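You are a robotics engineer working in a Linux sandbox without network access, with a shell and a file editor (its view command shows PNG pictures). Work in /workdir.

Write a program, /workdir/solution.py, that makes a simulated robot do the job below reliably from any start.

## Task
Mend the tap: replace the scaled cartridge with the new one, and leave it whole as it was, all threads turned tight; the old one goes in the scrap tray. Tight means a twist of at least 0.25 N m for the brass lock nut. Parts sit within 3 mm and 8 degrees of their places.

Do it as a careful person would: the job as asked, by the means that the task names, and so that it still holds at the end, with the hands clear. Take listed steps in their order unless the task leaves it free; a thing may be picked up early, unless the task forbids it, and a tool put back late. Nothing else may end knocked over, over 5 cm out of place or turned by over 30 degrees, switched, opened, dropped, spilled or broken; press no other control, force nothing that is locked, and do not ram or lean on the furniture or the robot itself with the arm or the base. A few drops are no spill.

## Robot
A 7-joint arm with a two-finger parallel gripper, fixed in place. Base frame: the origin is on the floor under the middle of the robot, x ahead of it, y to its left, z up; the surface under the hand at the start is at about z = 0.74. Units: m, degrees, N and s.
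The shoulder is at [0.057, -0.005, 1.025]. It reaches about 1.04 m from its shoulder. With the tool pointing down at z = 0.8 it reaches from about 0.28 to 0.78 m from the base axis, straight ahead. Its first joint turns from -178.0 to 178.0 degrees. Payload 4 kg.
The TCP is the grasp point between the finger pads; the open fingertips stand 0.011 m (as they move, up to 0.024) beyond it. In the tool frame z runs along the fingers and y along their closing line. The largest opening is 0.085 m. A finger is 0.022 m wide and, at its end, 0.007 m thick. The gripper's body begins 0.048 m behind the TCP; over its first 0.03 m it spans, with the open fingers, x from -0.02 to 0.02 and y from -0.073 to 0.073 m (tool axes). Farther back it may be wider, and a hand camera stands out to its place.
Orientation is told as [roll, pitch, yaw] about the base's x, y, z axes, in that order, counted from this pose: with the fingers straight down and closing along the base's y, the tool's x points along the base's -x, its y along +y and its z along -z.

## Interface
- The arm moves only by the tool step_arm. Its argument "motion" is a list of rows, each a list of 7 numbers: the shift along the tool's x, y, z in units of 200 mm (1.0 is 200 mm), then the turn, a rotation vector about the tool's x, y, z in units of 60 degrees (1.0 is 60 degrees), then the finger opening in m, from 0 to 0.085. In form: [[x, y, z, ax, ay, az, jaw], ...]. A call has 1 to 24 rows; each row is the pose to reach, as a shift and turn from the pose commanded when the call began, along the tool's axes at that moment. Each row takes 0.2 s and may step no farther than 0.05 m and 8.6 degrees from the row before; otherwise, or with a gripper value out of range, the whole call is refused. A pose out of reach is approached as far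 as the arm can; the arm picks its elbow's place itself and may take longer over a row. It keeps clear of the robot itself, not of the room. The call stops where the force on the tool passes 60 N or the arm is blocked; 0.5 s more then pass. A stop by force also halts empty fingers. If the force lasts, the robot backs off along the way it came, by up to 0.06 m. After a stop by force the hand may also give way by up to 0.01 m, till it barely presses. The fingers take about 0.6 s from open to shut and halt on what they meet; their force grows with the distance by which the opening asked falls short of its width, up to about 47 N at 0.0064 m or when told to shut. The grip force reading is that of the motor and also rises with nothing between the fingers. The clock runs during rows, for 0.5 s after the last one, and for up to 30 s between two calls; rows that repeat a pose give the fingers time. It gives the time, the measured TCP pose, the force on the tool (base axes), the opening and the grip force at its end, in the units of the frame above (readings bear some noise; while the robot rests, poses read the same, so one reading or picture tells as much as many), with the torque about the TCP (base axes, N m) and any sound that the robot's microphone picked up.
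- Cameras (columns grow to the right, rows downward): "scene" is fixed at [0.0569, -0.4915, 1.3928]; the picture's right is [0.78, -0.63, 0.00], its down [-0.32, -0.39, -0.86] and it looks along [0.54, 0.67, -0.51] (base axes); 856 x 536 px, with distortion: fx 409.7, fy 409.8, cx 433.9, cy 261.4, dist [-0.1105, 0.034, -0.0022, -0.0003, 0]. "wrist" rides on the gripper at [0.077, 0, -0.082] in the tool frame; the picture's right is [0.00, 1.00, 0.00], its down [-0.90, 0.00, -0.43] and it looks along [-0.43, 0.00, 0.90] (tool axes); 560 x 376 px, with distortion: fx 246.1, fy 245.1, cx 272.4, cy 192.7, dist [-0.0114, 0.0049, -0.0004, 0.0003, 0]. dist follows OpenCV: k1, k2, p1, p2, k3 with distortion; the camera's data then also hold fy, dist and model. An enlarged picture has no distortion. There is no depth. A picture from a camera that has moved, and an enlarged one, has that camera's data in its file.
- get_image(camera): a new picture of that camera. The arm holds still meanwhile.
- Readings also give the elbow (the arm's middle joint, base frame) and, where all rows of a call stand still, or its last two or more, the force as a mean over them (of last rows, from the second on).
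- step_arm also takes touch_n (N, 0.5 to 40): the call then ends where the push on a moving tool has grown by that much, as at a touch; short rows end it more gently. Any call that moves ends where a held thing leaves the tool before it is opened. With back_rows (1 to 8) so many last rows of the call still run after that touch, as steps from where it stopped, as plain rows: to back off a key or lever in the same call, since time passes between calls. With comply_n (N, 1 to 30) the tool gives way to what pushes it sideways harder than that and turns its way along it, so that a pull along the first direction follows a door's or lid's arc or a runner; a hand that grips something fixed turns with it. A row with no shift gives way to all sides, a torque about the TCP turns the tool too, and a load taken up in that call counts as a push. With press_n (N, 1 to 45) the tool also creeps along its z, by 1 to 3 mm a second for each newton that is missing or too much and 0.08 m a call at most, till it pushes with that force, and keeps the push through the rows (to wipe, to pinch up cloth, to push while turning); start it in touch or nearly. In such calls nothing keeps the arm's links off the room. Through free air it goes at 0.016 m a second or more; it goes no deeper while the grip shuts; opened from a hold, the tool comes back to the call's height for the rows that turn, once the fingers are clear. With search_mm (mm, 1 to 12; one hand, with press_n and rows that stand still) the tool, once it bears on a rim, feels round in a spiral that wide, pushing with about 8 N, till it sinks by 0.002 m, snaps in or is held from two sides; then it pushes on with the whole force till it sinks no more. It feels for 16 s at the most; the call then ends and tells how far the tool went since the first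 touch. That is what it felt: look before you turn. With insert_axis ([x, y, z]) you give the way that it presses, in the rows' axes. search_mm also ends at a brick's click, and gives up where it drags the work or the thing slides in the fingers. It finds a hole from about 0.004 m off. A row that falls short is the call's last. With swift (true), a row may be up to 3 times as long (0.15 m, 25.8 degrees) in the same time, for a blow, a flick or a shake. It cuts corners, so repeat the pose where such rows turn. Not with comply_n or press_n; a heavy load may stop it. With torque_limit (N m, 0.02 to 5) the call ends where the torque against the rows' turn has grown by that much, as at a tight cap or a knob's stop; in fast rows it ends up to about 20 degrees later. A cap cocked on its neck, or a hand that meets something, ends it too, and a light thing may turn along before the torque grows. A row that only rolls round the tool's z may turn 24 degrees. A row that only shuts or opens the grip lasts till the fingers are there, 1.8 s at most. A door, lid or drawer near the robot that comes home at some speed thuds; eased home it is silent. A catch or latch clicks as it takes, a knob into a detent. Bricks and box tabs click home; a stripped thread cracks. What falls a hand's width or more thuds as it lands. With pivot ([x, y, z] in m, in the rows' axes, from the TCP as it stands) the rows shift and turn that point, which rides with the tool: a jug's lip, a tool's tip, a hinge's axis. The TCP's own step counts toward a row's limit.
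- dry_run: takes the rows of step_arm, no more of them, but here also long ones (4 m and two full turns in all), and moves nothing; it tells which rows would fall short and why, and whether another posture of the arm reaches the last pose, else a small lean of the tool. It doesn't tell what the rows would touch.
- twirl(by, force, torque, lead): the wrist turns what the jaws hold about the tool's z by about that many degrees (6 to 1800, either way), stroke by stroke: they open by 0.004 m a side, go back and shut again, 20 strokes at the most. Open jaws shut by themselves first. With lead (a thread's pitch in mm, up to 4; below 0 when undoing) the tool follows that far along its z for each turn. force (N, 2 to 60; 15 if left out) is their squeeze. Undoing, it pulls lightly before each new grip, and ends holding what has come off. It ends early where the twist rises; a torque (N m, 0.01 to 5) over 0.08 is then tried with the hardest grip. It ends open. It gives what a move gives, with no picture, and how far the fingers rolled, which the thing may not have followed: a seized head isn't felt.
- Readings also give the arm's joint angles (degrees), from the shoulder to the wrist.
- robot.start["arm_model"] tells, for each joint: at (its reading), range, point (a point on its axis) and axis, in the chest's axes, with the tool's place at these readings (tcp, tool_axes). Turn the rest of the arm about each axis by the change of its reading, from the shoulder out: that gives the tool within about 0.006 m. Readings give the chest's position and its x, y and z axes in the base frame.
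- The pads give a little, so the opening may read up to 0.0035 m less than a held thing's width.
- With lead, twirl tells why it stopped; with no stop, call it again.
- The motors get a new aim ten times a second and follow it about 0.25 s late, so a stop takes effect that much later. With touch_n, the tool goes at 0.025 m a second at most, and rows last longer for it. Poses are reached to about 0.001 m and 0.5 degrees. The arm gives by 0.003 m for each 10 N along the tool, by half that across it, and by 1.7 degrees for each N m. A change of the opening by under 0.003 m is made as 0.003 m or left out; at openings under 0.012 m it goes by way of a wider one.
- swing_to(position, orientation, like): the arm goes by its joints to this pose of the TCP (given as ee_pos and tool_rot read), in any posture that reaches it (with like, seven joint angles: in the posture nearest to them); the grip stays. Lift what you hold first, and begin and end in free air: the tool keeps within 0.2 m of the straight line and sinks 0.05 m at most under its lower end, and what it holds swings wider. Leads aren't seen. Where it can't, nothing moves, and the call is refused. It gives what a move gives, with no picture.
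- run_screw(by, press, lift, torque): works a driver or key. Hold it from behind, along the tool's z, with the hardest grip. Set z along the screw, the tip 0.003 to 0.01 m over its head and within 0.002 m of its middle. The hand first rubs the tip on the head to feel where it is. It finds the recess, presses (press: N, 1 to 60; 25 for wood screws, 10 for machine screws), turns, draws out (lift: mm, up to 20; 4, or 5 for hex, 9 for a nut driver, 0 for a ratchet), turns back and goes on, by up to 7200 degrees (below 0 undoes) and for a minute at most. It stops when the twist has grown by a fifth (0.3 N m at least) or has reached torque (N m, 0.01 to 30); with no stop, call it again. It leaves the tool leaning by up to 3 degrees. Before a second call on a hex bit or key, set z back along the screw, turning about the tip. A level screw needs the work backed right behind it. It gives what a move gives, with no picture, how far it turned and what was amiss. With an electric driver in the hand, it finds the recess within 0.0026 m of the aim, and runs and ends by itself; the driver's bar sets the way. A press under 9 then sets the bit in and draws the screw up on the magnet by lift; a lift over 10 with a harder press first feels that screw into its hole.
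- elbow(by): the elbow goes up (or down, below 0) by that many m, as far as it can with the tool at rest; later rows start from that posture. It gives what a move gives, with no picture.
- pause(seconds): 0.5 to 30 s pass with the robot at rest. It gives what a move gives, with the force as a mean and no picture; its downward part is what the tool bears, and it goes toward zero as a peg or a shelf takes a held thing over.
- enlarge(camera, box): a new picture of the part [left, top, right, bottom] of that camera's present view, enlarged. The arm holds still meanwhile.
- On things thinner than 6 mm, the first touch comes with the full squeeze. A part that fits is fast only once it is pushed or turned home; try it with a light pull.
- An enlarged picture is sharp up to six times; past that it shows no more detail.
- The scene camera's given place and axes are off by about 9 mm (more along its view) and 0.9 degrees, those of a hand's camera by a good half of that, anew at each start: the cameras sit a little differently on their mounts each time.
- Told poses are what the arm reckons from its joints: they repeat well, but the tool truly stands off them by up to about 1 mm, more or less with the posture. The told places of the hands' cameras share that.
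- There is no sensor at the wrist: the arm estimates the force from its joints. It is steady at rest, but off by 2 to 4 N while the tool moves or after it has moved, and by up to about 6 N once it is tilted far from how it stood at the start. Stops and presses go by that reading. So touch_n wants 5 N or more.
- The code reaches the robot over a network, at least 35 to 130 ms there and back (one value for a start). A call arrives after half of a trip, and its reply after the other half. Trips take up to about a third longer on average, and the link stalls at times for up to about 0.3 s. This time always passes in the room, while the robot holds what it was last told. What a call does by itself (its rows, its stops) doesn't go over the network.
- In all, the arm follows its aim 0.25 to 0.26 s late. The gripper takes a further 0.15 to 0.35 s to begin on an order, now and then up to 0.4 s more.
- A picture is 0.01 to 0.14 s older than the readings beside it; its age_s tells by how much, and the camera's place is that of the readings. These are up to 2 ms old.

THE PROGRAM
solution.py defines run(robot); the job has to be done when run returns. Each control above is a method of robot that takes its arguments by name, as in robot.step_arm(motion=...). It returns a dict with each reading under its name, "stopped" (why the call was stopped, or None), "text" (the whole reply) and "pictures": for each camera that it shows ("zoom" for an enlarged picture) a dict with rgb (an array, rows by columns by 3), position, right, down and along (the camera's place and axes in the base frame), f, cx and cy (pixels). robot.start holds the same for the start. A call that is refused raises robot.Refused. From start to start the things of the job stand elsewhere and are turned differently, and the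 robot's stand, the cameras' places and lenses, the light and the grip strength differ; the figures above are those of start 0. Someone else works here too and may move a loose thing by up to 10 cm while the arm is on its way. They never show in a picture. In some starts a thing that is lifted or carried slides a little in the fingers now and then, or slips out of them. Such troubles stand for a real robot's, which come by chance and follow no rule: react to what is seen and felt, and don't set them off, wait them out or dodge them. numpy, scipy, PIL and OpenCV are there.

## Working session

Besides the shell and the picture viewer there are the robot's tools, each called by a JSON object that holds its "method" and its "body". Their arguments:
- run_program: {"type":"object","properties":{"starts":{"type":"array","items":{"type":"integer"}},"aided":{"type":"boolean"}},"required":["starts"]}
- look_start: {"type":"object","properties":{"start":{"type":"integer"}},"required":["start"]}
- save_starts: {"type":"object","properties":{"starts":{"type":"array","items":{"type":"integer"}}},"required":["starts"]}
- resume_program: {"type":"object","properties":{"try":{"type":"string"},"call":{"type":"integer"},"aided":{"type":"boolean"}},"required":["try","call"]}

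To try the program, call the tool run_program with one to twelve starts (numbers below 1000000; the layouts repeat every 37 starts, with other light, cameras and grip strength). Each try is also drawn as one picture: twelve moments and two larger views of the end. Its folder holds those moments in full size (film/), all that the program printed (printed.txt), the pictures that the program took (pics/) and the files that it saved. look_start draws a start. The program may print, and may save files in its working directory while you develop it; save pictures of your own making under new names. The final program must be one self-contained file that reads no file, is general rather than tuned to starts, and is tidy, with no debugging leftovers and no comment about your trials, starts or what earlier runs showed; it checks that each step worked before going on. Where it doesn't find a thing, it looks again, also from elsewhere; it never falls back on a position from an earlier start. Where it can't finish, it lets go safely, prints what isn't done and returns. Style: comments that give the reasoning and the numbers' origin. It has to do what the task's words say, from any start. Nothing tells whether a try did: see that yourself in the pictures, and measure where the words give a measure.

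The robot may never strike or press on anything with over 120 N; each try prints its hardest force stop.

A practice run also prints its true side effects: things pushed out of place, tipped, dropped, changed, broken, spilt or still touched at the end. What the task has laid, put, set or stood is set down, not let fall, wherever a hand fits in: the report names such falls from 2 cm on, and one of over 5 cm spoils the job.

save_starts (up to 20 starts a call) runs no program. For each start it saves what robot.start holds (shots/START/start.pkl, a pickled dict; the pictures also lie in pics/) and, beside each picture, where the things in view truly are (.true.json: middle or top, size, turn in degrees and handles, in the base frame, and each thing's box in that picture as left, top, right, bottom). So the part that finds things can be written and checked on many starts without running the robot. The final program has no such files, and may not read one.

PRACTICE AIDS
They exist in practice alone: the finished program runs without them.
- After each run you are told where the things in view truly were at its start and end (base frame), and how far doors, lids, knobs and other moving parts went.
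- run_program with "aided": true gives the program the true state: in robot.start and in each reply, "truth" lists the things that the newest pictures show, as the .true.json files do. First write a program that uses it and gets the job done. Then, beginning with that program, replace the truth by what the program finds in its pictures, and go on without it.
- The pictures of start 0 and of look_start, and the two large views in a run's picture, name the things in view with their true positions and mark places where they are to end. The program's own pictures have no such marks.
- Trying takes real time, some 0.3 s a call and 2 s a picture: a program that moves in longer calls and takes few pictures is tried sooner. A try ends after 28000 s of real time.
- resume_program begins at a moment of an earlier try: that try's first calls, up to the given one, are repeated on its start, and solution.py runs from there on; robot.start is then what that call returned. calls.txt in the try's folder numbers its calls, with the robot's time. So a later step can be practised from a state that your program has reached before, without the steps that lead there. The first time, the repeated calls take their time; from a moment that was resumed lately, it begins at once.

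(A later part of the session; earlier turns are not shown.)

```bash
cd /workdir && cat src/c_view.py src/d_fit.py src/e_camera.py src/f_colour.py src/g_arm.py
```

```text
# ---------------------------------------------------------------------------------------------------- pictures

class Grid:
    """A square patch of a level plane: rows run along the base's x, columns along its y."""

    def __init__(self, centre, half, cell):
        self.cell = cell
        self.size = 2 * int(round(half / cell)) + 1
        self.corner = np.array(centre[:2], float) - cell * (self.size // 2)
        self.xy = self.place(np.stack(np.indices((self.size, self.size)), axis=-1))

    def place(self, row_col):
        return self.corner + self.cell * np.asarray(row_col, float)

    def cells(self, xy):
        return tuple(np.clip(np.rint((np.asarray(xy) - self.corner) / self.cell).astype(int), 0, self.size - 1).T)

    def blobs(self, mask, least):
        """The places of the cells of each patch of at least that many square mm, the largest first."""
        count, labels, stats, _ = cv2.connectedComponentsWithStats(mask.astype(np.uint8))
        areas = stats[:, cv2.CC_STAT_AREA] * (self.cell / MM) ** 2
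        return [self.xy[labels == k] for k in np.argsort(-areas) if k > 0 and areas[k] >= least]


def disc(size):
    return cv2.getStructuringElement(cv2.MORPH_ELLIPSE, (size, size))


def tool_frame(reading):
    roll, pitch, yaw = reading["tool_rot"]
    return frame(reading["ee_pos"], yaw, pitch, roll)


def camera_frame(picture):
    pose = frame(picture["position"])
    pose[:3, :3] = Rotation.from_matrix(np.column_stack([picture[k] for k in ("right", "down", "along")])).as_matrix()
    return pose


class View:
    """A picture of the hand camera."""

    def __init__(self, picture, camera, opening):
        self.picture, self.rgb, self.camera, self.opening = picture, picture["rgb"], camera, opening
        self.told = camera_frame(picture)
        self.tool = self.told @ np.linalg.inv(camera.in_tool)
        self.focal = np.array([picture["f"], picture.get("fy", picture["f"])])
        self.centre = np.array([picture["cx"], picture["cy"]])
        self.dist = np.array(picture.get("dist", np.zeros(5)), float)
        self.found_edges = None

    def pose(self):
        return self.told @ self.camera.error

    def eye(self):
        return self.pose()[:3, 3]

    def project(self, points):
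        pose = self.pose()
        local = (np.asarray(points, float) - pose[:3, 3]) @ pose[:3, :3]
        depth = np.maximum(local[..., 2], 1e-3)
        x, y = np.clip(local[..., 0] / depth, -3, 3), np.clip(local[..., 1] / depth, -3, 3)
        k1, k2, p1, p2, k3 = self.dist
        r2 = x * x + y * y
        gain = 1 + r2 * (k1 + r2 * (k2 + r2 * k3))
        bent = np.stack([x * gain + 2 * p1 * x * y + p2 * (r2 + 2 * x * x),
                         y * gain + 2 * p2 * x * y + p1 * (r2 + 2 * y * y)], axis=-1)
        return self.centre + self.focal * bent

    def on_level(self, pixels, height=0.0):
        """Where these pixels' rays meet the level that high above the bench."""
        matrix = np.array([[self.focal[0], 0, self.centre[0]], [0, self.focal[1], self.centre[1]], [0, 0, 1]])
        flat = cv2.undistortPoints(np.asarray(pixels, float).reshape(-1, 1, 2), matrix, self.dist).reshape(-1, 2)
        pose = self.pose()
        rays = np.c_[flat, np.ones(len(flat))] @ pose[:3, :3].T
        return pose[:2, 3] + rays[:, :2] * ((BENCH + height - pose[2, 3]) / rays[:, 2:])

    def flat(self, image, grid, height=0.0):
        """The image, as it lies on the level that high above the bench."""
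        pixels = self.project(np.dstack([grid.xy, np.full(grid.xy.shape[:2], BENCH + height)])).astype(np.float32)
        return cv2.remap(image, pixels[..., 0], pixels[..., 1], cv2.INTER_LINEAR)

    def covered(self, shape, pose):
        """Mask of the pixels that a thing covers."""
        mask = np.zeros(self.rgb.shape[:2], np.uint8)
        for corners in shape.solids:
            cv2.fillConvexPoly(mask, cv2.convexHull(self.project(moved(pose, corners)).astype(np.int32)), 1)
        return mask

    def clear(self, spare=0.007):
        """Mask of the pixels that the hand does not hide, from boxes round its pads, knuckles and palm."""
        mask = np.ones(self.rgb.shape[:2], np.uint8)
        if self.opening is None:
            return mask
        pad, tip, wide = self.opening / 2, reach_of_tips(self.opening) + spare, 0.011 + spare
        for side in (1, -1):
            for x, ys, zs in ((wide, (pad - spare, pad + 0.018 + spare), (-tip, 0.025)),
                              (wide + 0.009, (pad + 0.002 - 2 * spare, 0.08), (0.008, 0.05)), (0.02, (0.0, 0.08), (0.047, 0.06))):
                corners = moved(self.tool, block((-x, x), side * np.array(ys), zs))
                cv2.fillConvexPoly(mask, cv2.convexHull(self.project(corners).astype(np.int32)), 0)
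        return mask

    def edges(self):
        """Per pixel a complex number: its size (0 to 1) tells of a crisp edge, its angle is twice that of the edge's
        normal. Stains, grain and shadows are soft, so the slope at 3 px is taken off the slope at 1 px."""
        if self.found_edges is None:
            tone, slopes = np.sqrt(self.rgb.astype(np.float32) + 8), []
            for sigma in (1.0, 3.0):
                soft = cv2.GaussianBlur(tone, (0, 0), sigma)
                slopes.append(((cv2.Sobel(soft, -1, 1, 0) + 1j * cv2.Sobel(soft, -1, 0, 1)) ** 2).sum(axis=2))
            fine, coarse = np.sqrt(np.abs(slopes))
            crisp, clear = np.maximum(fine - coarse, 0), self.clear(0.002)
            size = crisp / (crisp + 1.5 * np.median(fine) + 0.05) * clear
            self.found_edges = (size * slopes[0] / (fine ** 2 + 1e-9)).astype(np.complex64), clear, crisp
        return self.found_edges


# ---------------------------------------------------------------------------------------------------- fitting shapes

def sample(image, pixels):
    pixels = pixels.astype(np.float32).reshape(len(pixels), -1, 2)
    if np.iscomplexobj(image):
        return sample(image.real, pixels) + 1j * sample(image.imag, pixels)
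    return cv2.remap(np.ascontiguousarray(image), pixels[..., 0], pixels[..., 1], cv2.INTER_LINEAR)


def drawn(view, shape, pose):
    """The shape's outline in a view, where the hand doesn't hide it: points, pixels, normals and lengths in mm."""
    points, ways, lengths = shape.outline(pose, view.eye())
    pixels = view.project(points)
    along = view.project(points + ways * MM) - pixels
    size = np.linalg.norm(along, axis=1) + 1e-9
    lengths = lengths * size * np.linalg.norm(points - view.eye(), axis=1) / (view.focal[0] * MM)
    keep = (sample(view.edges()[1], pixels)[:, 0] > 0) & (points[:, 2] > BENCH - MM)
    return points[keep], pixels[keep], ((along[:, 1] - 1j * along[:, 0]) / size)[keep], lengths[keep]


def across(view, pixels, normals, offsets):
    """How well the picture's edges agree with the outline, at these offsets (px) along its normals."""
    spots = pixels[:, None] + offsets[None, :, None] * np.stack([normals.real, normals.imag], axis=1)[:, None]
    found = sample(view.edges()[0], spots) * np.conj(normals ** 2)[:, None]
    return np.maximum(found.real - np.abs(found.imag), 0), spots


def scan(view, shape, poses, reach, cell=0.0016):
    """Slides each pose over the level square within reach; gives the best place for each, the best first."""
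    blur = cell * view.focal[0] / np.linalg.norm(poses[0][:3, 3] - view.eye())
    edges = view.edges()[0]
    soft = np.pad(cv2.GaussianBlur(edges.real.copy(), (0, 0), 0.7 * blur) + 1j * cv2.GaussianBlur(edges.imag.copy(), (0, 0), 0.7 * blur), 1)
    shifts = Grid((0, 0), reach, cell).xy.reshape(-1, 2).astype(np.float32)
    found = []
    for pose in poses:
        points, pixels, normals, lengths = drawn(view, shape, pose)
        if len(points) < 20:
            continue
        some = slice(None, None, 1 + len(points) // 130)
        points, pixels, weights = points[some], pixels[some], (np.conj(normals ** 2) * lengths)[some] * some.step
        # Each point slides at its own rate, which keeps the perspective right.
        rates = np.stack([view.project(points + step) - view.project(points - step) for step in np.eye(3)[:2] * 0.01], axis=-1)
        spots = (pixels[..., None].astype(np.float32) + 1.5 + (rates / 0.02).astype(np.float32) @ shifts.T).astype(np.int32)
        scores = (weights.astype(np.complex64) @ soft[spots[:, 1].clip(0, len(soft) - 1), spots[:, 0].clip(0, soft.shape[1] - 1)]).real
        found.append((scores.max() / np.sqrt(lengths.sum()), shifted(pose, np.r_[shifts[scores.argmax()], 0])))
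    return [pose for _, pose in sorted(found, key=lambda f: -f[0])]


def refine(views, shape, pose, free, axes=np.eye(3), reaches=(4, 3, 2, 1.2, 0.8, 0.6)):
    """Pulls the outline onto the nearest edges, sought within a shrinking reach (mm). 'free' numbers the motions
    allowed: 0 to 2 are shifts along the axes, 3 to 5 turns about them."""
    for reach in reaches:
        rows, gaps = [], []
        for view in views:
            points, pixels, normals, lengths = drawn(view, shape, pose)
            if len(points) < 10:
                continue
            scale = MM * view.focal[0] / np.linalg.norm(pose[:3, 3] - view.eye())
            offsets = np.linspace(-1, 1, 25) * max(reach * scale, 2.0)
            agree, spots = across(view, pixels, normals, offsets)
            best = (agree * np.sqrt(sample(view.edges()[2], spots)) * np.exp(-(offsets / offsets[-1]) ** 2)).argmax(axis=1)
            weight = np.sqrt(lengths) * agree[np.arange(len(best)), best] / scale
            motions = [a * MM for a in axes.T] + [np.cross(a, points - pose[:3, 3]) * np.radians(1) for a in axes.T]
            rates = [((view.project(points + motions[k]) - pixels) @ [1, 1j] * np.conj(normals)).real for k in free]
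            rows.append(np.column_stack(rates) * weight[:, None])
            gaps.append(offsets[best] * weight)
        if not rows:
            break
        rows, gaps, step = np.concatenate(rows), np.concatenate(gaps), np.zeros(6)
        for _ in range(3):
            trust = rows / (1 + ((gaps - rows @ step[free]) / (0.4 * reach)) ** 2)[:, None]
            step[free] = np.linalg.solve(trust.T @ rows + 0.02 * np.eye(len(free)), trust.T @ gaps)
        pose = shifted(pose, axes @ step[:3] * MM)
        pose[:3, :3] = Rotation.from_rotvec(axes @ step[3:], degrees=True).as_matrix() @ pose[:3, :3]
    return pose


def match(views, shape, pose):
    """The share of the outline that lies within 0.4 mm of an edge, and the outline's length in mm."""
    hit = whole = 0.0
    for view in views:
        _, pixels, normals, lengths = drawn(view, shape, pose)
        if len(pixels):
            scale = MM * view.focal[0] / np.linalg.norm(pose[:3, 3] - view.eye())
            hit += lengths @ across(view, pixels, normals, np.linspace(-1, 1, 5) * max(0.4 * scale, 0.7))[0].max(axis=1)
            whole += lengths.sum()
    return hit / max(whole, 60.0), whole


def best_fit(views, shape, poses, reach, free, cell=0.0016, tries=6):
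    """The pose that explains most edges and is contradicted least, with its matched share. Chance gives 0.15."""
    best = (-np.inf, 0.0, None)
    for pose in scan(views[-1], shape, poses, reach, cell)[:tries]:
        pose = refine(views, shape, pose, free)
        share, length = match(views, shape, pose)
        best = max(best, (share ** 2 * length, share, pose), key=lambda b: b[0])
    return best[2], best[1]


class Camera:
    """The hand camera sits a little off its told place. Only with the right error do all views agree about the
    bench's stains and grain, and do the open pads show where they are."""

    def __init__(self, start):
        self.in_tool = np.linalg.inv(tool_frame(start)) @ camera_frame(start["pictures"]["wrist"])
        self.error = np.eye(4)
        self.seen, self.pairs = [], []

    def add(self, view, wood):
        eye = view.eye()
        grid = Grid(eye, min(0.5, 1.3 * (eye[2] - BENCH)), 0.0012)
        grey = cv2.cvtColor(view.flat(view.rgb, grid), cv2.COLOR_RGB2GRAY)
        mask = cv2.morphologyEx(view.flat(wood, grid), cv2.MORPH_CLOSE, np.ones((15, 15), np.uint8))
        mask = cv2.erode(mask * view.flat(view.clear(), grid), np.ones((15, 15), np.uint8))
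        keys, words = cv2.SIFT_create(1500, contrastThreshold=0.012).detectAndCompute(grey, mask)
        if len(keys) < 10:
            return
        # OpenCV's SIFT tells places a quarter pixel too far down and right.
        spots = grid.place(np.array([k.pt[::-1] for k in keys]) - 0.25)
        pixels = view.project(np.c_[spots, np.full(len(spots), BENCH)])
        for other, other_pixels, other_words in self.seen:
            near = np.linalg.norm(spots[:, None] - other.on_level(other_pixels)[None], axis=2) < 0.05
            found = cv2.BFMatcher().knnMatch(words, other_words, k=2, mask=near.astype(np.uint8))
            good = np.array([(m[0].queryIdx, m[0].trainIdx) for m in found
                             if len(m) == 2 and m[0].distance < 0.7 * m[1].distance])
            if len(good) >= 8:
                self.pairs.append((view, pixels[good[:, 0]], other, other_pixels[good[:, 1]]))
        self.seen.append((view, pixels, words))

    def solve(self):
        """Matches are good to about 0.8 mm; the told place to about 6 mm and 0.6 degrees."""
        def misfit(error, pads=None):
            self.error = frame(error[3:] * 0.006 if pads is None else (0, 0, 0), *error[:3] * 0.6)
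            if pads is not None:
                self.error[:3, 3] = np.linalg.inv(self.in_tool)[:3, 3] - self.error[:3, :3] @ pads
            return np.concatenate([(a.on_level(pa) - b.on_level(pb)).ravel() / 0.0008 for a, pa, b, pb in self.pairs] + [error])

        rough = least_squares(misfit, np.zeros(6), loss="soft_l1", f_scale=2.0, bounds=(-3, 3)).x
        misfit(rough)
        # The bench leaves the camera's shift unsure by 2 mm. The pads pin it, and the bench then tells the turn alone.
        pads = []
        for view, _, _ in self.seen:
            bare = View(view.picture, self, None)
            pose = refine([bare], PADS, view.tool, [0, 1], view.pose()[:3, :3], reaches=(4, 3, 2, 1, 1))
            pads.append(moved(np.linalg.inv(view.pose()), pose[:3, 3]))
        pads = np.median(pads, axis=0)
        misfit(least_squares(misfit, rough[:3], loss="cauchy", bounds=(-3.5, 3.5), args=(pads,)).x, pads)


# ---------------------------------------------------------------------------------------------------- colours

def tints(rgb):
    """log(R / G), log(B / G) and log(G). Shade changes only the last, a colour cast only shifts the first two."""
    red, green, blue = np.log(cv2.GaussianBlur(rgb.astype(np.float32), (0, 0), 1.0) + 6).transpose(2, 0, 1)
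    return np.dstack([red - green, blue - green, green])


class Colours:
    """Tells colours by how they differ from the bench's wood, which lies under the hand at the start."""

    def __init__(self, view):
        grid = Grid(view.tool[:3, 3], 0.25, 0.004)
        near = view.flat(tints(view.rgb), grid)[view.flat(view.clear(), grid) > 0]
        # Floor, robot and paper are greyer than the wood, stains and shadows darker.
        near = near[near[:, 1] <= np.median(near[:, 1])]
        self.wood = np.median(near[near[:, 2] >= np.median(near[:, 2])], axis=0)

    def masks(self, view):
        red, blue, light = (tints(view.rgb) - self.wood).transpose(2, 0, 1)
        clear = view.clear() > 0
        wood = (np.abs(red) < 0.13) & (np.abs(blue) < 0.17) & clear
        light = light - (np.median(light[wood]) if wood.any() else 0.0)
        found = {"wood": wood, "red": red > 0.55, "blue": (red < -0.27) & (blue - red > 0.85), "brass": blue < -0.3,
                 "dark": (red < -0.13) & (blue > 0.24) & (light < -0.3), "paper": (blue > 0.15) & (red < 0) & (light > -0.1)}
        return {name: (mask & clear).astype(np.uint8) for name, mask in found.items()}

    def patches(self, view, colour, least, height):
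        """Patches of a colour that have the bench's wood round them, unlike bricks, floor and the leaflet's drawings."""
        masks, grid = self.masks(view), Grid(view.eye(), 0.7, 0.002)
        wood, seen = view.flat(masks["wood"], grid, height), view.flat(view.clear(), grid, height)
        mask = cv2.morphologyEx(view.flat(masks[colour], grid, height), cv2.MORPH_CLOSE, np.ones((5, 5), np.uint8))
        found = []
        for cells in grid.blobs(mask, least):
            inside = np.zeros_like(mask)
            cv2.fillConvexPoly(inside, cv2.convexHull(np.rint((cells - grid.corner) / grid.cell).astype(np.int32)[:, ::-1]), 1)
            around = (cv2.dilate(inside, np.ones((31, 31), np.uint8)) > inside) & (seen > 0)
            if np.ptp(cells, axis=0).max() < 0.3 and wood[around].sum() > 0.4 * around.sum():
                found.append(cells)
        return found


# ---------------------------------------------------------------------------------------------------- the arm

class Setback(Exception):
    """A step went wrong in a way that another attempt may mend."""


class Arm:
    """Collects rows with to() and wait(), and sends them with run(). Its yaw is never wrapped: the twist, which is
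    the yaw less the hand's bearing from the base, has to stay between 0 and 360, where the last joint ends."""

    FLIP = np.diag([-1.0, 1.0, -1.0])

    def __init__(self, robot):
        self.robot, self.reading, self.queue, self.unsent, self.heard = robot, robot.start, [], [], ""
        model = robot.start["arm_model"]
        self.shoulder = np.array([*model["point"][0][:2], model["point"][1][2]]) + robot.start["chest position"]
        self.jaw = min(0.085, self.reading["opening"])
        self.sync()

    def bearing(self, xy):
        return heading(np.asarray(xy)[:2] - self.shoulder[:2])

    def twist(self, tool):
        return (heading(tool[:, 0]) - self.bearing(tool[:3, 3])) % 360.0

    def overreach(self, tool):
        """1 if the arm, with its elbow up, would come within 7 mm of straight or 5 degrees of the wrist's limit of 117;
        -1 if it would fold to near the elbow's limit, which leaves 0.24 m from shoulder to wrist; else 0.
        The lengths are those of the arm's model: upper arm, forearm, and from the wrist to the TCP."""
        upper, fore, hand = 0.421, 0.314, 0.31
        line = moved(tool, hand * UP) - self.shoulder
        span = np.linalg.norm(line)
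        at_wrist = np.degrees(np.arccos(np.clip((span ** 2 + fore ** 2 - upper ** 2) / (2 * span * fore), -1, 1)))
        outward, rising = unit(heading((np.hypot(*line[:2]), line[2])) - at_wrist)
        forearm = np.r_[outward * unit(heading(line)), rising]
        return -1 if span < 0.26 else int(span > upper + fore - 0.007 or forearm @ tool[:3, 2] > -np.cos(np.radians(112)))

    def here(self):
        return np.array(self.reading["ee_pos"], float)

    def force(self):
        return np.array(self.reading.get("mean force", self.reading["ft_force"]), float)

    def pose(self):
        return frame(self.pos, *self.angles)

    def sync(self):
        """After a stop, the robot's commanded pose is the measured one."""
        roll, pitch, yaw = self.reading["tool_rot"]
        # The last joint reads about the twist less 180, which tells on which side of its dead zone the hand is.
        about = self.bearing(self.here()) + self.reading["joint angles"][6] + 180.0
        self.pos, self.angles = self.here(), np.array([about + wrap(yaw - about), pitch, roll])
        self.sent = self.pose()

    def state(self, pose):
        roll, pitch = heading((pose[2, 2], pose[2, 1])), -np.degrees(np.arcsin(pose[2, 0]))
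        return np.r_[pose[:3, 3], self.bearing(pose[:3, 3]) + self.twist(pose), pitch, roll]

    def to(self, goal=None, yaw=None, jaw=None, step=0.045, turn=8.0):
        """A straight move to a point or a pose, by at most this step and turn a row."""
        start = np.r_[self.pos, self.angles]
        end = self.state(goal) if np.ndim(goal) == 2 else np.r_[self.pos if goal is None else goal, self.angles]
        end[3] = end[3] if yaw is None else yaw
        self.pos, self.angles, self.jaw = end[:3], end[3:], self.jaw if jaw is None else min(jaw, 0.085)
        count = max(1, int(np.ceil(max(np.linalg.norm((end - start)[:3]) / step, np.abs((end - start)[3:]).sum() / turn))))
        self.queue += [(start + (end - start) * i / count, self.jaw) for i in range(1, count + 1)]
        return self

    def wait(self, rows):
        self.queue += [(np.r_[self.pos, self.angles], self.jaw)] * rows
        return self

    def rows(self, queue):
        """The rows as step_arm takes them, and whether one of them is so long that it needs 'swift'."""
        rows, spin, swift, last = [], np.zeros(3), False, self.sent
        axes = self.sent[:3, :3] @ self.FLIP
        for state, jaw in queue:
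            pose = frame(state[:3], *state[3:])
            vector = Rotation.from_matrix(axes.T @ pose[:3, :3] @ self.FLIP).as_rotvec(degrees=True)
            spin = vector * (1.0 - 360.0 / np.linalg.norm(vector)) if np.linalg.norm(vector - spin) > 180.0 else vector
            step = np.linalg.inv(last) @ pose
            swift |= np.linalg.norm(step[:3, 3]) > 0.0495 or np.degrees(Rotation.from_matrix(step[:3, :3]).magnitude()) > 8.55
            rows.append(np.r_[axes.T @ (state[:3] - self.sent[:3, 3]) / 0.2, spin / 60.0, jaw].tolist())
            last = pose
        return rows, bool(swift), last

    def reaches(self, pose):
        """Asks the robot whether its joints allow this pose."""
        reply = self.robot.dry_run(motion=self.rows([(self.state(pose), self.jaw)])[0])
        return "fall short" not in reply["text"]

    def unwind(self, tool):
        """Swings to a pose in free air with the elbow up. With its shoulder turned aside, as it may start, the first
        joint would run into its end later."""
        state = self.state(tool)
        like = [self.bearing(state[:3]), 25, 0, 57, 0, 98, self.twist(tool) - 180]
        self.reading = self.robot.swing_to(position=state[:3].tolist(), orientation=[state[5], state[4], wrap(state[3])], like=like)
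        self.sync()

    def run(self, **options):
        """Sends the rows, 24 to a call. If the arm stops, tells why and keeps the rows that are left in 'unsent'."""
        queue, self.queue, self.heard = self.queue, [], ""
        for first in range(0, len(queue), 24):
            rows, swift, pose = self.rows(queue[first:first + 24])
            self.reading = self.robot.step_arm(motion=rows, **options, **({"swift": True} if swift else {}))
            self.sent, self.heard = pose, self.heard + self.reading.get("heard", "")
            stopped = self.reading["stopped"] or ("out of reach" if "out of reach" in self.reading["text"] else None)
            if stopped:
                row = re.search(r"row (\d+)", stopped)
                self.unsent = queue[first + (int(row[1]) - 1 if row else 0):]
                self.sync()
                return stopped
        return None

    def resume(self):
        state = self.unsent[-1][0]
        self.queue, self.pos, self.angles = self.unsent, state[:3], state[3:]
        return self
```

```bash
cd /workdir && cat src/h_bench.py
```

```text
# ---------------------------------------------------------------------------------------------------- the bench

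class Bench:
    """Knows where everything is, looks for it, and moves the hand clear of it."""

    def __init__(self, robot):
        self.robot, self.arm, self.camera = robot, Arm(robot), Camera(robot.start)
        self.latest = View(robot.start["pictures"]["wrist"], self.camera, robot.start["opening"])
        self.colours = Colours(self.latest)
        self.tap = self.tray = self.leaflet = self.inland = None
        self.places = {}  # the poses of the parts that are neither held nor lost
        self.held = self.handle = self.in_hand = None  # the held part's name and handle, and its pose in the tool's frame
        self.missing = None  # the part that was found neither on the bench nor on the tap
        self.unfit = []  # places where something was in the way of setting a part down
        self.stations, self.at_start = [], []

    # ------------------------------------------------------------------ moving

    def things(self):
        fixed = [(TAP, self.tap), (TRAY, self.tray), (LEAFLET, self.leaflet)]
        return [thing for thing in fixed if thing[1] is not None] + [(PARTS[n].shape, pose) for n, pose in self.places.items()]

    def room(self, tool, opening, laden=True):
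        """The least gap between the hand with its load and the things. Fingertips may come 10 mm nearer to the bench."""
        points = moved(tool, hand_points(opening))
        if self.held and laden:
            points = np.concatenate([points, moved(tool @ self.in_hand, PARTS[self.held].shape.filling)])
        return min([points[:, 2].min() - BENCH + 0.01] + [shape.gap(pose, points).min() for shape, pose in self.things()])

    def raised(self, tool, height):
        """The pose at that z or above, drawn in or out as far as the arm's joints demand."""
        tool = shifted(tool, max(0.0, height - tool[2, 3]) * UP)
        inward = np.r_[-0.002 * unit(self.arm.bearing(tool[:3, 3])), 0]
        for _ in range(150):
            overreach = self.arm.overreach(tool)
            if not overreach:
                break
            tool = shifted(tool, overreach * inward)
        return tool

    def fits(self, tool, opening, gap=0.004):
        """Whether the hand can come down to this pose, 40 degrees off the last joint's ends."""
        return (40 <= self.arm.twist(tool) <= 320 and not self.arm.overreach(tool)
                and self.room(tool, opening, laden=False) > gap and moved(tool, hand_points(opening))[:, 2].min() > BENCH + MM
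                and all(self.room(self.raised(tool, tool[2, 3] + rise), opening, laden=False) > gap for rise in (0.02, 0.05, 0.1))
                and (tilt_of(tool) < 20 or self.arm.reaches(tool)))

    def go(self, **options):
        """Runs the collected rows. Tells whether they ended at the touch or torque asked for; any other stop is a setback."""
        stopped = self.arm.run(**options)
        if stopped and "left the tool" in stopped:
            # Bare fingers that leave what they pressed on are stopped in the same words.
            stopped = (self.arm.wait(2).run() or stopped) if self.held else self.arm.resume().run(**options)
        if self.held and self.arm.reading["opening"] < 0.005:
            name, self.held = self.held, None
            raise Setback(f"the {name} slipped out of the fingers")
        if stopped and not (options and "asked" in stopped) and "search_mm" not in options:
            raise Setback(stopped)
        return bool(stopped)

    def travel(self, goal, jaw=None):
        """Goes to a pose by the lowest way that clears everything by 12 mm, so that a load is never high up."""
        arm, start = self.arm, self.arm.pose()
        opening = self.handle.width if self.held else max(arm.jaw, jaw or 0.0)
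        for height in np.arange(min(start[2, 3], goal[2, 3]), BENCH + 0.44, 0.015):
            up, down = self.raised(start, height), self.raised(goal, height)
            change = arm.state(down) - arm.state(up)
            count = 3 + int(max(np.linalg.norm(change[:3]) / 0.015, np.abs(change[3:]).sum() / 8))
            states = np.linspace(arm.state(up), arm.state(down), count)[1:-1]
            way = [self.raised(frame(state[:3], *state[3:]), height) for state in states]
            if all(self.room(tool, opening) > 0.012 for tool in way):
                break
        pace = {"step": 0.035, "turn": 12.0} if self.held else {"step": 0.065, "turn": 18.0}
        if up[2, 3] > start[2, 3] + MM:
            arm.to(up, **pace).wait(1)
        for tool in way[3::4] + [down]:
            arm.to(tool, jaw=jaw, **pace)
        if down[2, 3] > goal[2, 3] + MM:
            arm.wait(1).to(goal, **pace)
        arm.wait(2)
        self.go()

    # ------------------------------------------------------------------ looking

    def look(self):
        return View(self.robot.get_image(camera="wrist")["pictures"]["wrist"], self.camera, self.arm.reading["opening"])

    def zoom(self, point, size):
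        """An enlarged picture that is 'size' metres high at this point."""
        wide = self.latest
        wide.told = tool_frame(self.arm.reading) @ self.camera.in_tool
        whole = np.array(wide.rgb.shape[1::-1], float)
        half = whole / 2 * min(1.0, wide.focal[1] * size / np.linalg.norm(point - wide.eye()) / whole[1])
        middle = np.clip(wide.project(point), half, whole - half)
        reply = self.robot.enlarge(camera="wrist", box=[int(v) for v in np.r_[middle - half, middle + half]])
        return View(reply["pictures"]["zoom"], self.camera, self.arm.reading["opening"])

    def hover(self, xy, heights, yaw=None):
        """Brings the camera over a place, at the first of these heights where the hand has room."""
        outward = self.arm.bearing(xy) + 180
        opening = self.handle.width if self.held else 0.085
        for height, pitch, turned in itertools.product(heights, (0, 15, 30, 45), (outward if yaw is None else yaw, outward)):
            tool = frame((0, 0, 0), turned, pitch)
            tool = shifted(tool, at(xy, height) - moved(tool, self.camera.in_tool[:3, 3]))
            if self.room(tool, opening) > 0.012 and self.fits(tool, opening, 0.01):
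                return self.travel(tool, None if self.held else 0.085)
        raise Setback("the camera can't get over the place")

    def station(self, bearing, pitch, twist=180):
        """From 0.4 m up and 0.5 m out, a picture covers a metre of the bench, and the hand passes over the leaflet."""
        return frame(at(self.arm.shoulder[:2] + 0.49 * unit(bearing), 0.4), bearing + twist, pitch)

    def view_from(self, station):
        arm = self.arm
        self.travel(station, None if self.held else 0.085)
        if not self.held and abs(wrap(arm.reading["joint angles"][0] - arm.bearing(arm.pos))) > 45:
            with contextlib.suppress(self.robot.Refused):
                arm.unwind(station)
        return self.look()

    def spot_tap(self, view):
        """The tap's rough pose, from its dark plate and then its outline, of which 0.3 matches in a wide picture."""
        for cells in self.colours.patches(view, "dark", 2500, 0.02)[:3]:
            poses = [frame(at(cells.mean(axis=0), 0), yaw) for yaw in range(0, 360, 10)]
            pose, share = best_fit([view], WHOLE_TAP, poses, 0.07, [0, 1, 5], 0.004, 3)
            if share > 0.26 and match([view], WHOLE_TAP, pose)[1] > 900:
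                return pose
        return None

    def spot_tray(self, views):
        """Notes the tray's pose if one of the views shows it, and tells whether one did."""
        found = []
        for view in views:
            for cells in self.colours.patches(view, "red", 4000, 0.02)[:2]:
                poses = [frame(at(cells.mean(axis=0), 0), yaw) for yaw in range(0, 180, 6)]
                pose, share = best_fit([view], TRAY, poses, 0.04, [0, 1, 5], 0.003, 3)
                if pose is not None and len(cells) > 1500:
                    found.append((share * match([view], TRAY, pose)[1], pose))
        if found:
            self.tray = max(found, key=lambda f: f[0])[1]
        return bool(found)

    def map_bench(self, views):
        """Notes how far each place lies from the bench's edges, and where the leaflet stands."""
        grid = Grid(self.tap[:3, 3], 0.7, 0.004)
        votes, paper = np.zeros((2, grid.size, grid.size), int)
        for view in views:
            masks = self.colours.masks(view)
            beside = 1 - cv2.dilate(view.covered(WHOLE_TAP, self.tap), disc(11))
            votes += 3 * view.flat(masks["wood"] * beside, grid) - view.flat(view.clear() * beside, grid).astype(int)
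            paper |= cv2.morphologyEx(view.flat(masks["paper"] * beside, grid), cv2.MORPH_OPEN, disc(5))
        # Closing by 0.2 m fills in stains and things.
        top = cv2.morphologyEx(cv2.medianBlur((votes > 0).astype(np.uint8), 7), cv2.MORPH_CLOSE, disc(51))
        self.inland = grid, cv2.distanceTransform(top, cv2.DIST_L2, 5) * grid.cell
        local = moved(np.linalg.inv(self.tap), np.dstack([grid.xy, np.zeros_like(paper)]))
        behind = cv2.morphologyEx((paper * (local[..., 0] < -0.05)).astype(np.uint8), cv2.MORPH_CLOSE, disc(9))
        sheets = [c for c in grid.blobs(behind, 8000) if np.linalg.norm(c - self.tap[:2, 3], axis=1).min() < 0.4]
        if sheets:
            # The lower edge stands on the bench, so all views agree on it: it is the longest side that faces forward.
            hull = sheets[0][ConvexHull(sheets[0]).vertices]
            facing = [(np.linalg.norm(b - a), heading(b - a) - 90) for a, b in zip(hull, np.roll(hull, -1, axis=0))]
            front = heading(self.tap[:, 0])
            yaw = max(facing, key=lambda f: f[0] * (abs(wrap(f[1] - front)) < 40))[1]
            ahead, aside = sheets[0] @ unit(yaw), sheets[0] @ unit(yaw + 90)
            ends = aside[ahead > ahead.max() - 0.02]
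            # Where only a part of the edge was seen, its end nearer to the tap is the sure one.
            near, far = sorted((ends.min(), ends.max()), key=lambda end: abs(end - self.tap[:2, 3] @ unit(yaw + 90)))
            self.leaflet = frame(at(ahead.max() * unit(yaw) + (near + 0.21 * np.sign(far - near)) * unit(yaw + 90), 0), yaw)

    def survey(self):
        arm = self.arm
        bearing, side = arm.bearing(arm.pos), 90 if arm.twist(arm.pose()) < 180 else 270
        views = [View(self.robot.start["pictures"]["wrist"], self.camera, arm.jaw), self.view_from(self.station(bearing, 0, side))]
        self.tap = self.spot_tap(views[1])
        self.tap = self.spot_tap(views[0]) if self.tap is None else self.tap
        for turn in (0, 40, -40, 80, -80):
            if self.tap is None:
                self.tap = self.spot_tap(self.view_from(self.station(bearing + turn, 18)))
        if self.tap is None:
            raise Setback("the tap is nowhere to be seen")
        self.places = {name: self.seat(name) for name in ("lever", "shroud", "nut", OLD)}
        middle = arm.bearing(self.tap[:3, 3])
        side = 22 if wrap(arm.bearing(arm.pos) - middle) > 0 else -22
        self.stations = [self.station(middle + side, 15), self.station(middle, 28), self.station(middle - side, 15)]
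        self.at_start = [self.view_from(station) for station in self.stations]
        self.hover(self.tap[:2, 3], (0.35, 0.39), heading(self.tap[:, 0]))
        self.stations.append(arm.pose())
        self.at_start.append(self.look())
        views += self.at_start
        for view in views:
            self.camera.add(view, self.colours.masks(view)["wood"])
        self.camera.solve()
        close = self.zoom(moved(self.tap, (0.01, 0, 0.03)), 0.22)
        tap, share = best_fit([close], WHOLE_TAP, [self.tap @ frame(yaw=turn) for turn in (-3, 0, 3)], 0.03, [0, 1, 5])
        if share < 0.3:
            raise Setback("the tap doesn't look as it should")
        self.move_tap(tap)
        self.map_bench(views)
        self.spot_tray(self.at_start)
        leads = self.blue_leads(self.at_start)
        if leads:
            self.places[NEW] = frame(at(leads[0], 0))

    def seat(self, name):
        return self.tap @ frame(PARTS[name].seat * UP)

    def on_tap(self, name):
        return name in self.places and np.linalg.norm(self.places[name][:3, 3] - self.seat(name)[:3, 3]) < 0.01

    def loose(self):
        """The parts that lie on the bench, the tray apart."""
        return [name for name, pose in self.places.items() if not self.on_tap(name) and self.level(pose[:2, 3]) != TRAY_FLOOR]

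    def move_tap(self, pose):
        mounted = [name for name in PARTS if self.on_tap(name)]
        self.tap = pose
        self.places.update({name: self.seat(name) for name in mounted})

    def level(self, xy):
        """The height of what a part would lie on at this place."""
        for pose, half, height in ((self.tray, (0.062, 0.047), TRAY_FLOOR), (self.tap, (0.05, 0.055), DECK)):
            if pose is not None and (np.abs(moved(np.linalg.inv(pose), at(xy, 0))[:2]) < half).all():
                return height
        return 0.0

    def blue_leads(self, views):
        """Where the new cartridge may be, nearest to the tap first. The blue marks on lever and hose are too small to count."""
        patches = [cells for view in views for cells in self.colours.patches(view, "blue", 300, 0.025)]
        leads = self.distinct([cells.mean(axis=0) for cells in sorted(patches, key=len, reverse=True) if len(cells) < 1500])
        return sorted(leads, key=lambda xy: np.linalg.norm(xy - self.tap[:2, 3]))

    def change_leads(self, views):
        """Where the bench looks other than it did from the same stations at the start, apart from known things."""
        grid, patches = Grid(self.tap[:3, 3], 0.7, 0.002), []
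        for now, then in zip(views, self.at_start):
            known = np.max([now.covered(shape, pose) for shape, pose in self.things() + [(WHOLE_TAP, self.tap)]], axis=0)
            valid = now.flat(now.clear() * (1 - cv2.dilate(known, disc(7))), grid, 0.0) * then.flat(then.clear(), grid, 0.0)
            valid = cv2.erode(valid, disc(5)) * (self.inland[1][self.inland[0].cells(grid.xy)].T > 0) > 0
            change = now.flat(tints(now.rgb), grid) - then.flat(tints(then.rgb), grid)
            change = np.abs(change - np.median(change[valid], axis=0)) @ [1.0, 1.0, 0.6]
            mask = cv2.morphologyEx(((change > 0.25) & valid).astype(np.uint8), cv2.MORPH_CLOSE, disc(7))
            # The change lies on the bench in this map; a part's middle is 15 mm above it.
            patches += [(len(cells), now.on_level(now.project(at(cells.mean(axis=0), 0)), 0.015)[0])
                        for cells in grid.blobs(cv2.morphologyEx(mask, cv2.MORPH_OPEN, disc(3)), 300)]
        return self.distinct([xy for _, xy in sorted(patches, key=lambda p: -p[0])])

    def distinct(self, leads):
        kept = []
        for xy in leads:
            on_bench = np.linalg.norm(xy - self.arm.shoulder[:2]) < 0.95 and self.inland[1][self.inland[0].cells(xy)] > 0.012
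            if on_bench and all(np.linalg.norm(xy - other) > 0.04 for other in kept):
                kept.append(xy)
        return kept

    def rest_poses(self, name, xy):
        """Every way in which the part can lie with its middle at this place."""
        part, poses = PARTS[name], []
        for pitch, roll, sunk in part.rests:
            for yaw in [0] if name in ROUND and pitch % 180 == 0 else range(0, 360, 6 if name == "lever" else 10):
                pose = frame((0, 0, 0), yaw, pitch, roll)
                corners = moved(pose, part.shape.corners)
                middle = (corners.min(axis=0) + corners.max(axis=0))[:2] / 2 * (name == "lever" or pitch % 180 != 0)
                poses.append(part.shape.resting(shifted(pose, at(xy - middle, 0)), self.level(xy) - sunk))
        return poses

    def examine(self, name, xy, unsure, yaw=None):
        """Looks closely for a part whose middle is within 'unsure' of a place. If it is there, notes its pose and
        gives the picture."""
        part = PARTS[name]
        for reach in (unsure, 0.03):
            self.hover(xy, (0.22, 0.26, 0.3, 0.35), yaw)
            view = self.zoom(at(xy, 0.02), 2 * reach + (0.13 if name == "lever" else 0.065))
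            pose, share = best_fit([view], part.shape, self.rest_poses(name, xy), reach, [0, 1, 5], tries=12)
            # In plain view a part matches by 0.45 or more, other things by up to 0.4. One that isn't on the tap either
            # may be partly hidden, and then less will do.
            if share < (0.3 if name == self.missing else 0.42):
                return None
            corners = moved(pose, part.shape.corners)
            middle = (corners.min(axis=0) + corners.max(axis=0)) / 2
            masks, inside = self.colours.masks(view), view.covered(part.shape, pose) > 0
            colours = masks["blue"][inside].mean() > 0.25, masks["brass"][inside].mean() > 0.1
            others = [PARTS[other].shape.gap(place, middle[None])[0] for other, place in self.places.items() if other != name]
            if colours != (name == NEW, name == "nut") or min(others, default=1.0) < 0.003:
                return None
            self.places[name] = pose
            if np.linalg.norm(middle[:2] - xy) < 0.022:
                break
            xy = middle[:2]
        return view

    def find(self, name):
        """Finds a loose part: where it was left, or else anywhere on the bench. Gives the picture, or None."""
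        if name in self.places:
            pose = self.places[name]
            lever = name == "lever"
            view = self.examine(name, moved(pose, (0.037 * lever, 0, 0.01))[:2], 0.03, heading(pose[:, 0]) if lever else None)
            if view:
                return view
            del self.places[name]
        views = [self.view_from(station) for station in self.stations]
        self.spot_tray(views)
        for xy in (self.blue_leads(views) if name == NEW else self.change_leads(views))[:6]:
            view = self.examine(name, xy, 0.05 if name == "lever" else 0.035)
            if view:
                return view
        return None
```

```bash
cd /workdir && sed -n 1,300p src/i_job.py
```

```text
# ---------------------------------------------------------------------------------------------------- handling parts

class Hands(Bench):
    """Picks parts up, turns them the right way up and sets them down."""

    SPARE = 0.018  # the fingers open 9 mm wider than a part on each side

    def grip(self, name, handle, pose):
        """Shuts the fingers, and checks by their opening that they hold the part."""
        opening = self.arm.jaw
        self.arm.to(jaw=0.0).wait(1)
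        self.go()
        if abs(self.arm.reading["opening"] - handle.width) > 0.0035:
            self.arm.to(jaw=opening).wait(1)
            self.go()
            raise Setback(f"the fingers didn't find the {name}")
        self.held, self.handle, self.missing = name, handle, None
        self.take_as(np.linalg.inv(tool_frame(self.arm.reading)) @ pose)
        self.places.pop(name, None)

    def handle_point(self):
        return np.array([self.handle.x, 0, self.handle.low + 0.011])

    def take_as(self, in_hand):
        """The fingers centre the handle between them, whatever a picture says."""
        self.in_hand = shifted(in_hand, (0, -moved(in_hand, self.handle_point())[1], 0))

    def release(self, pose, spare=SPARE):
        self.places[self.held], self.held = pose, None
        self.arm.to(jaw=self.handle.span + spare).wait(1)
        self.go()

    def rise(self, by, step=0.02):
        self.arm.to(self.raised(self.arm.pose(), self.arm.pos[2] + by), step=step)
        self.go()

    def reach_down(self, tool):
        """The last of the way to a grasp, by touch."""
        self.arm.to(tool, step=0.01).wait(1)
        if self.go(touch_n=7):
            raise Setback("the fingers met something on the way down")

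    def regard(self):
        """Looks how the held part lies in the fingers. It can only slide along the pads and swing between them."""
        shape, tool = PARTS[self.held].shape, tool_frame(self.arm.reading)
        pivot = frame((0.011 - reach_of_tips(self.handle.width)) * UP)
        was = moved(tool @ self.in_hand, self.handle_point())
        view = self.zoom(was, 0.1)
        best = (0.0, self.in_hand)
        # Nut and shroud hang by their middles and hardly swing; seen from their open side, their tilt can't be told.
        free = [0, 1, 2] if self.held in ROUND and abs(self.lean()) > 60 else [0, 1, 2, 4]
        for swings in ([0], range(-120, 121, 12)):
            for swing, slide in itertools.product(swings, (0.0, 0.005, 0.01, -0.005)):
                pose = frame(-slide * UP) @ tool @ pivot @ frame(pitch=swing) @ np.linalg.inv(pivot) @ self.in_hand
                pose = refine([view], shape, pose, free, tool[:3, :3])
                share, length = match([view], shape, pose)
                # A shift along the line of sight hardly shows, so each cm of it has to earn 0.05.
                score = share * min(1.0, length / 150) - 5 * np.linalg.norm(moved(pose, self.handle_point()) - was)
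                best = max(best, (score, np.linalg.inv(tool) @ pose), key=lambda b: b[0])
            if best[0] > 0.38 or self.held in ROUND:
                break
        change = np.linalg.inv(self.in_hand) @ best[1]
        self.note(view, best, change)
        # The picture tells the place across its line of sight to 1 mm and the tilt to 2 degrees, and the depth less well.
        # The grasp was surer than that, so only a clear change counts.
        sight = (was - view.eye()) / np.linalg.norm(was - view.eye())
        drift = np.linalg.norm(np.cross(moved(tool @ best[1], self.handle_point()) - was, sight))
        if best[0] > 0.25 and (drift > 0.002 or tilt_of(change) > 4):
            self.take_as(best[1])

    def lean(self):
        """By how much the held part's axis is pitched in the tool's frame."""
        return heading((self.in_hand[2, 2], self.in_hand[0, 2]))

    def spots(self):
        """Free places in front of the tap, where the arm is at ease: those with 0.11 m round them first, nearest first."""
        middle = self.arm.bearing(self.tap[:3, 3])
        places = np.array([self.arm.shoulder[:2] + r * unit(middle + a) for r in np.arange(0.38, 0.6, 0.025) for a in range(-54, 55, 3)])
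        free = self.inland[1][self.inland[0].cells(places)]
        for shape, pose in self.things():
            outline = moved(pose, shape.filling)[:, :2]
            free = np.minimum(free, np.linalg.norm(places[:, None] - outline, axis=2).min(axis=1))
        for xy in self.unfit:
            free = np.minimum(free, np.linalg.norm(places - xy, axis=1))
        order = np.argsort(np.linalg.norm(places - self.tap[:2, 3], axis=1) + 10 * np.maximum(0.11 - free, 0))
        return places[order][:40]

    def placings(self, spots, pitches, twists, roll=0.0):
        """Yields the tool poses that have room and set the held part on one of the spots, each with its spot."""
        name, shape = self.held, PARTS[self.held].shape
        for pitch, xy, twist in itertools.product(pitches, spots, twists):
            pose = frame((0, 0, 0), self.arm.bearing(xy) + twist, pitch, roll) @ self.in_hand
            corners = moved(pose, shape.corners)
            middle = (corners.min(axis=0) + corners.max(axis=0))[:2] / 2
            if name == "lever" and pose[2, 0] < -0.35:
                # It lands on its tip, which will be 60 mm from its middle once it lies flat.
                middle = corners[corners[:, 2].argmin(), :2] - 0.06 * unit(heading(pose[:, 1]) - 90)
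            tool = shape.resting(shifted(pose, at(xy - middle, 0)), self.level(xy)) @ np.linalg.inv(self.in_hand)
            if self.room(tool, self.handle.width) > 0.004 and self.fits(tool, self.handle.span + (0.004 if roll else self.SPARE)):
                yield tool, xy

    def handy(self, tool, xy):
        """Whether the held part, once set down like this, can be taken again by a grasp that gets on with it."""
        name, pose = self.held, tool @ self.in_hand
        if tilt_of(pose) < (105 if name == "lever" else 50):
            yaw = heading(pose[:, 1]) - 90
            pose = frame(at(xy - 0.037 * (name == "lever") * unit(yaw), 0), yaw)
        self.places[name] = pose
        found = any(gains and self.fits(tool, handle.span + self.SPARE, 0.008) for handle, tool, gains in self.grasps(name, pose))
        del self.places[name]
        return found

    def touch_down(self, tool):
        """Lowers the held part till it bears, and checks that this is where it should."""
        self.travel(self.raised(tool, tool[2, 3] + 0.035))
        self.arm.to(shifted(tool, 0.012 * UP), step=0.015).to(shifted(tool, -0.015 * UP), step=0.005)
        if not self.go(touch_n=6) or self.arm.here()[2] > tool[2, 3] + 0.014:
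            self.unfit.append(tool[:2, 3])
            self.rise(0.03)
            raise Setback(f"the {self.held} didn't come to rest where it should")
        return tool_frame(self.arm.reading) @ self.in_hand

    def roll_flat(self, pose):
        """With the lever's tip on the bench, the hub goes down in an arc about it and swings between the pads."""
        tool, corners = self.arm.pose(), moved(pose, LEVER.corners)
        tip, pivot = corners[corners[:, 2].argmin()], (0.011 - reach_of_tips(self.handle.width)) * UP
        angle, (yaw, pitch, _) = tilt_of(pose) - 20, self.arm.angles
        for share in np.linspace(0, 1, 3 + int(angle / 5)):
            swing = frame(tip)
            swing[:3, :3] = Rotation.from_rotvec(-share * angle * pose[:3, 1], degrees=True).as_matrix()
            swing = swing @ frame(-tip)
            upright = frame((0, 0, 0), yaw, pitch * (1 - share))
            # 2 mm deeper gives the tip about 4 N to grip the bench with.
            self.arm.to(shifted(upright, moved(swing @ tool, pivot) - moved(upright, pivot) - 0.002 * UP))
        self.go()
        return swing @ pose

    def park(self):
        """Sets the held part down on a free place, as near to upright as the hand can lean: 40 degrees toward
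        the camera or 62 away from it. A nut that is upside down goes on its side first."""
        name, part, handle, lean, roll = self.held, PARTS[self.held], self.handle, self.lean(), 0.0
        usual = 180 if name == "lever" else self.arm.twist(self.arm.pose())
        twists = sorted(range(60, 301, 30), key=lambda twist: abs(twist - usual))
        if handle is FACES:
            # From its side the lever tips onto its foot at 31 degrees.
            pitches, roll = [0], 45 * np.sign(self.in_hand[1, 2])
        elif name == "lever":
            # It turns over by way of its tip, which grips the bench only if the lever stands on it within 10 degrees.
            # If the hand can't lean that far, it is set down as it lay, where a better grasp has room.
            sense = np.sign(self.in_hand[1, 1])
            droop = (sense * lean + 90) % 360 - 90
            pitches = [np.clip(-sense * droop, -low, high) for low, high in ((50, 70), (40, 60), (30, 45))]
            pitches = [p for p in pitches if droop + sense * p < (100 if handle is HUB else 40)]
            pitches = pitches or [wrap(180 - lean)]
        else:
            wanted = [(wrap(side * rest.pitch - lean), 2 if rest.pitch else part.tipping) for rest in part.rests[:3] for side in (1, -1)]
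            pitches = list(dict.fromkeys(np.clip(p, -40, 62) for p, slack in wanted if -40 - slack < p < 62 + slack))
        tool = None
        for placing in itertools.islice(self.placings(self.spots(), pitches, twists, roll), 80):
            if self.handy(*placing):
                tool = placing[0]
                break
            tool = placing[0] if tool is None else tool
        if tool is None:
            raise Setback(f"there is no room to set the {name} down")
        pose = self.touch_down(tool)
        if handle is HUB and pose[2, 0] < -0.35:
            pose = self.roll_flat(pose)
        if roll:
            self.release(pose, 0.004)
            self.arm.to(moved(self.arm.pose(), 0.04 * UP), step=0.01)
        else:
            self.release(pose)
        self.rise(0.05)

    def grasps(self, name, pose):
        """The ways to take a loose part, the best first, as (handle, tool, gains). A grasp gains if the part can be
        seated with it or turned toward upright; the others only serve to move it into the open."""
        part, outward = PARTS[name], self.arm.bearing(pose[:3, 3]) + 180
        upright, aside = tilt_of(pose) < 30, name == "lever" and abs(pose[2, 1]) > 0.7
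        if name == "lever" or 30 < tilt_of(pose) < 150:
            line = pose[:3, 2 if aside else 1] if name == "lever" else np.cross(UP, pose[:3, 2])
            yaws = [heading(line) - 90, heading(line) + 90]
        else:
            yaws = [outward + turn for turn in sorted(range(-135, 136, 15), key=abs)]
        ways = []
        handles = [FACES] if aside else [RIM] if name == "shroud" and not upright else part.handles
        for (order, handle), yaw in itertools.product(enumerate(handles), yaws):
            lean = heading((pose[2, 2], pose[:2, 2] @ unit(yaw)))
            plain = [(lean if upright else 0) + more for more in (0, 15, 30, 45, -20, 60)]
            # A part that has to be turned over is taken with the hand leaning one way, to be set down leaning the other.
            sense = pose[:2, 1] @ unit(yaw + 90) if name == "lever" else lean * (abs(lean) < 150)
            turns = not (upright or aside or name == OLD or handle.x)
            righting = [p for p in (55, -35, 50, -30, 60, -40) if turns and p * sense >= 0]
            for rank, pitch in enumerate(righting + plain):
                tool = grasp(handle, pose, yaw, pitch)
                gains = rank < len(righting) or name == OLD or aside or self.at_seat(name, handle, np.linalg.inv(tool) @ pose) is not None
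                ways.append(((not gains, rank + 3 * order), handle, tool, gains))
        return [way[1:] for way in sorted(ways, key=lambda way: way[0])]

    def at_seat(self, name, handle, in_hand):
        """The tool's pose that seats a part held like this, or None if the hand would be askew or out of its range."""
        if handle is not PARTS[name].handles[0] or tilt_of(in_hand) > 4 or abs(in_hand[0, 3]) > 0.004:
            return None
        tool = self.seat(name) @ np.linalg.inv(in_hand)
        if name in ROUND:
            twist = 325 if name == "nut" else 180
            spin = self.arm.bearing(self.tap[:3, 3]) + twist - heading(tool[:, 0])
            return self.seat(name) @ frame(yaw=spin) @ np.linalg.inv(in_hand)
        return tool if 42 < self.arm.twist(tool) < 318 else None

    def way_to(self, name):
        """The best grasp that has room, as (handle, tool, spare), or None. Where it is tight, the fingers open less wide."""
        ways = itertools.product(((self.SPARE, 0.006), (0.008, 0.002)), self.grasps(name, self.places[name]))
        return next(((handle, tool, spare) for (spare, gap), (handle, tool, _) in ways if self.fits(tool, handle.span + spare, gap)), None)

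    def make_room(self, name):
        """Moves away a part that lies close to this one."""
        for other in self.loose():
            near = other != name and np.linalg.norm(self.places[other][:3, 3] - self.places[name][:3, 3]) < 0.14
            view = near and self.find(other)
            if view and self.way_to(other):
                self.pick(other, view)
                self.regard()
                return self.park()
        return None

    def pick(self, name, view):
        """Takes up a part that the view has just shown."""
        shape, pose, way = PARTS[name].shape, self.places[name], self.way_to(name)
        if way is None:
            self.make_room(name)
            raise Setback(f"the hand had no room to take the {name}")
        handle, tool, spare = way
        self.travel(self.above(tool, moved(pose, shape.corners)[:, 2].max() + 0.012), handle.span + spare)
        # A second look from here tells whether it is still there, and from another side where exactly.
        close = self.zoom(moved(pose, (handle.x, 0, 0.02)), 0.11)
        now = refine([view, close], shape, pose, [0, 1, 5], reaches=(2, 1.2, 0.8, 0.6))
        self.note(close, match([close], shape, now), np.linalg.inv(pose) @ now)
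        if match([close], shape, now)[0] < 0.22:
            self.missing = None
            raise Setback(f"the {name} is no longer where it was")
        turn = heading((now @ np.linalg.inv(pose))[:, 0]) if name == "lever" else 0.0
        yaw, pitch, _ = self.arm.state(tool)[3:]
        self.reach_down(grasp(handle, now, yaw + turn, pitch))
        self.grip(name, handle, now)
        self.rise(0.03)

    def above(self, tool, z):
        """The pose, raised till the fingertips are at that z."""
        return self.raised(tool, tool[2, 3] + z - moved(tool, hand_points(0.05))[:, 2].min())


# ---------------------------------------------------------------------------------------------------- the job

class Job(Hands):
    """The steps of the repair. Each one starts from whatever state an earlier attempt has left."""

    def strain(self, sign, limit, done):
        """Pulls (1) or pushes (-1) ever harder, up to a limit in N, till done() says so. The arm is a spring of
        2 N/mm or less upward, and stiffer across, where it is eased by 0.12 mm for each N that it feels."""
        arm = self.arm
        for _ in range(10):
            force = arm.force()
            missing = limit + sign * force[2]
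            if missing < 2:
                return False
            arm.to(arm.pos + np.r_[force[:2] * 0.12 * MM, sign * np.clip(missing / 2.2, 2, 11) * MM], step=0.004).wait(2)
            self.go()
            if done():
                return True
        return False

    def grip_on_tap(self, name, twist):
        """Grips a part on the tap. The fingers draw the hand to the tap's axis, which corrects its place along their line."""
        arm, handle, seat = self.arm, PARTS[name].handles[0], self.seat(name)
        yaw = heading(seat[:, 0]) if name == "lever" else arm.bearing(seat[:3, 3]) + twist
        tool = grasp(handle, seat, yaw, 0)
        # Far out the shoulder has little to spare: at 0.69 m it pulls with 14 N, where a push fit may need 25. Leaning
        # the hand toward the base takes weight off it; 3 degrees for each cm beyond 0.56 m keeps the pull above that.
        lean = min(40.0, 300 * (np.linalg.norm(seat[:2, 3] - arm.shoulder[:2]) - 0.56))
        if name in ("lever", "shroud") and lean > 0:
            tool = grasp(handle, seat, yaw if name == "lever" else arm.bearing(seat[:3, 3]) + 180, lean)
        self.travel(self.above(tool, seat[2, 3] + PARTS[name].shape.corners[:, 2].max() + 0.016), handle.span + self.SPARE)
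        self.reach_down(tool)
        try:
            self.grip(name, handle, seat)
        except Setback:
            self.places.pop(name, None)
            self.missing = name
            raise
        self.centre()

    def centre(self):
        line = np.r_[unit(self.arm.angles[0] + 90), 0]
        shift = 0.7 * line * (line @ (self.arm.here() - self.tap[:3, 3]))
        self.move_tap(shifted(self.tap, shift))
        self.arm.to(self.over_tap(self.arm.pos[2]))

    def over_tap(self, z):
```

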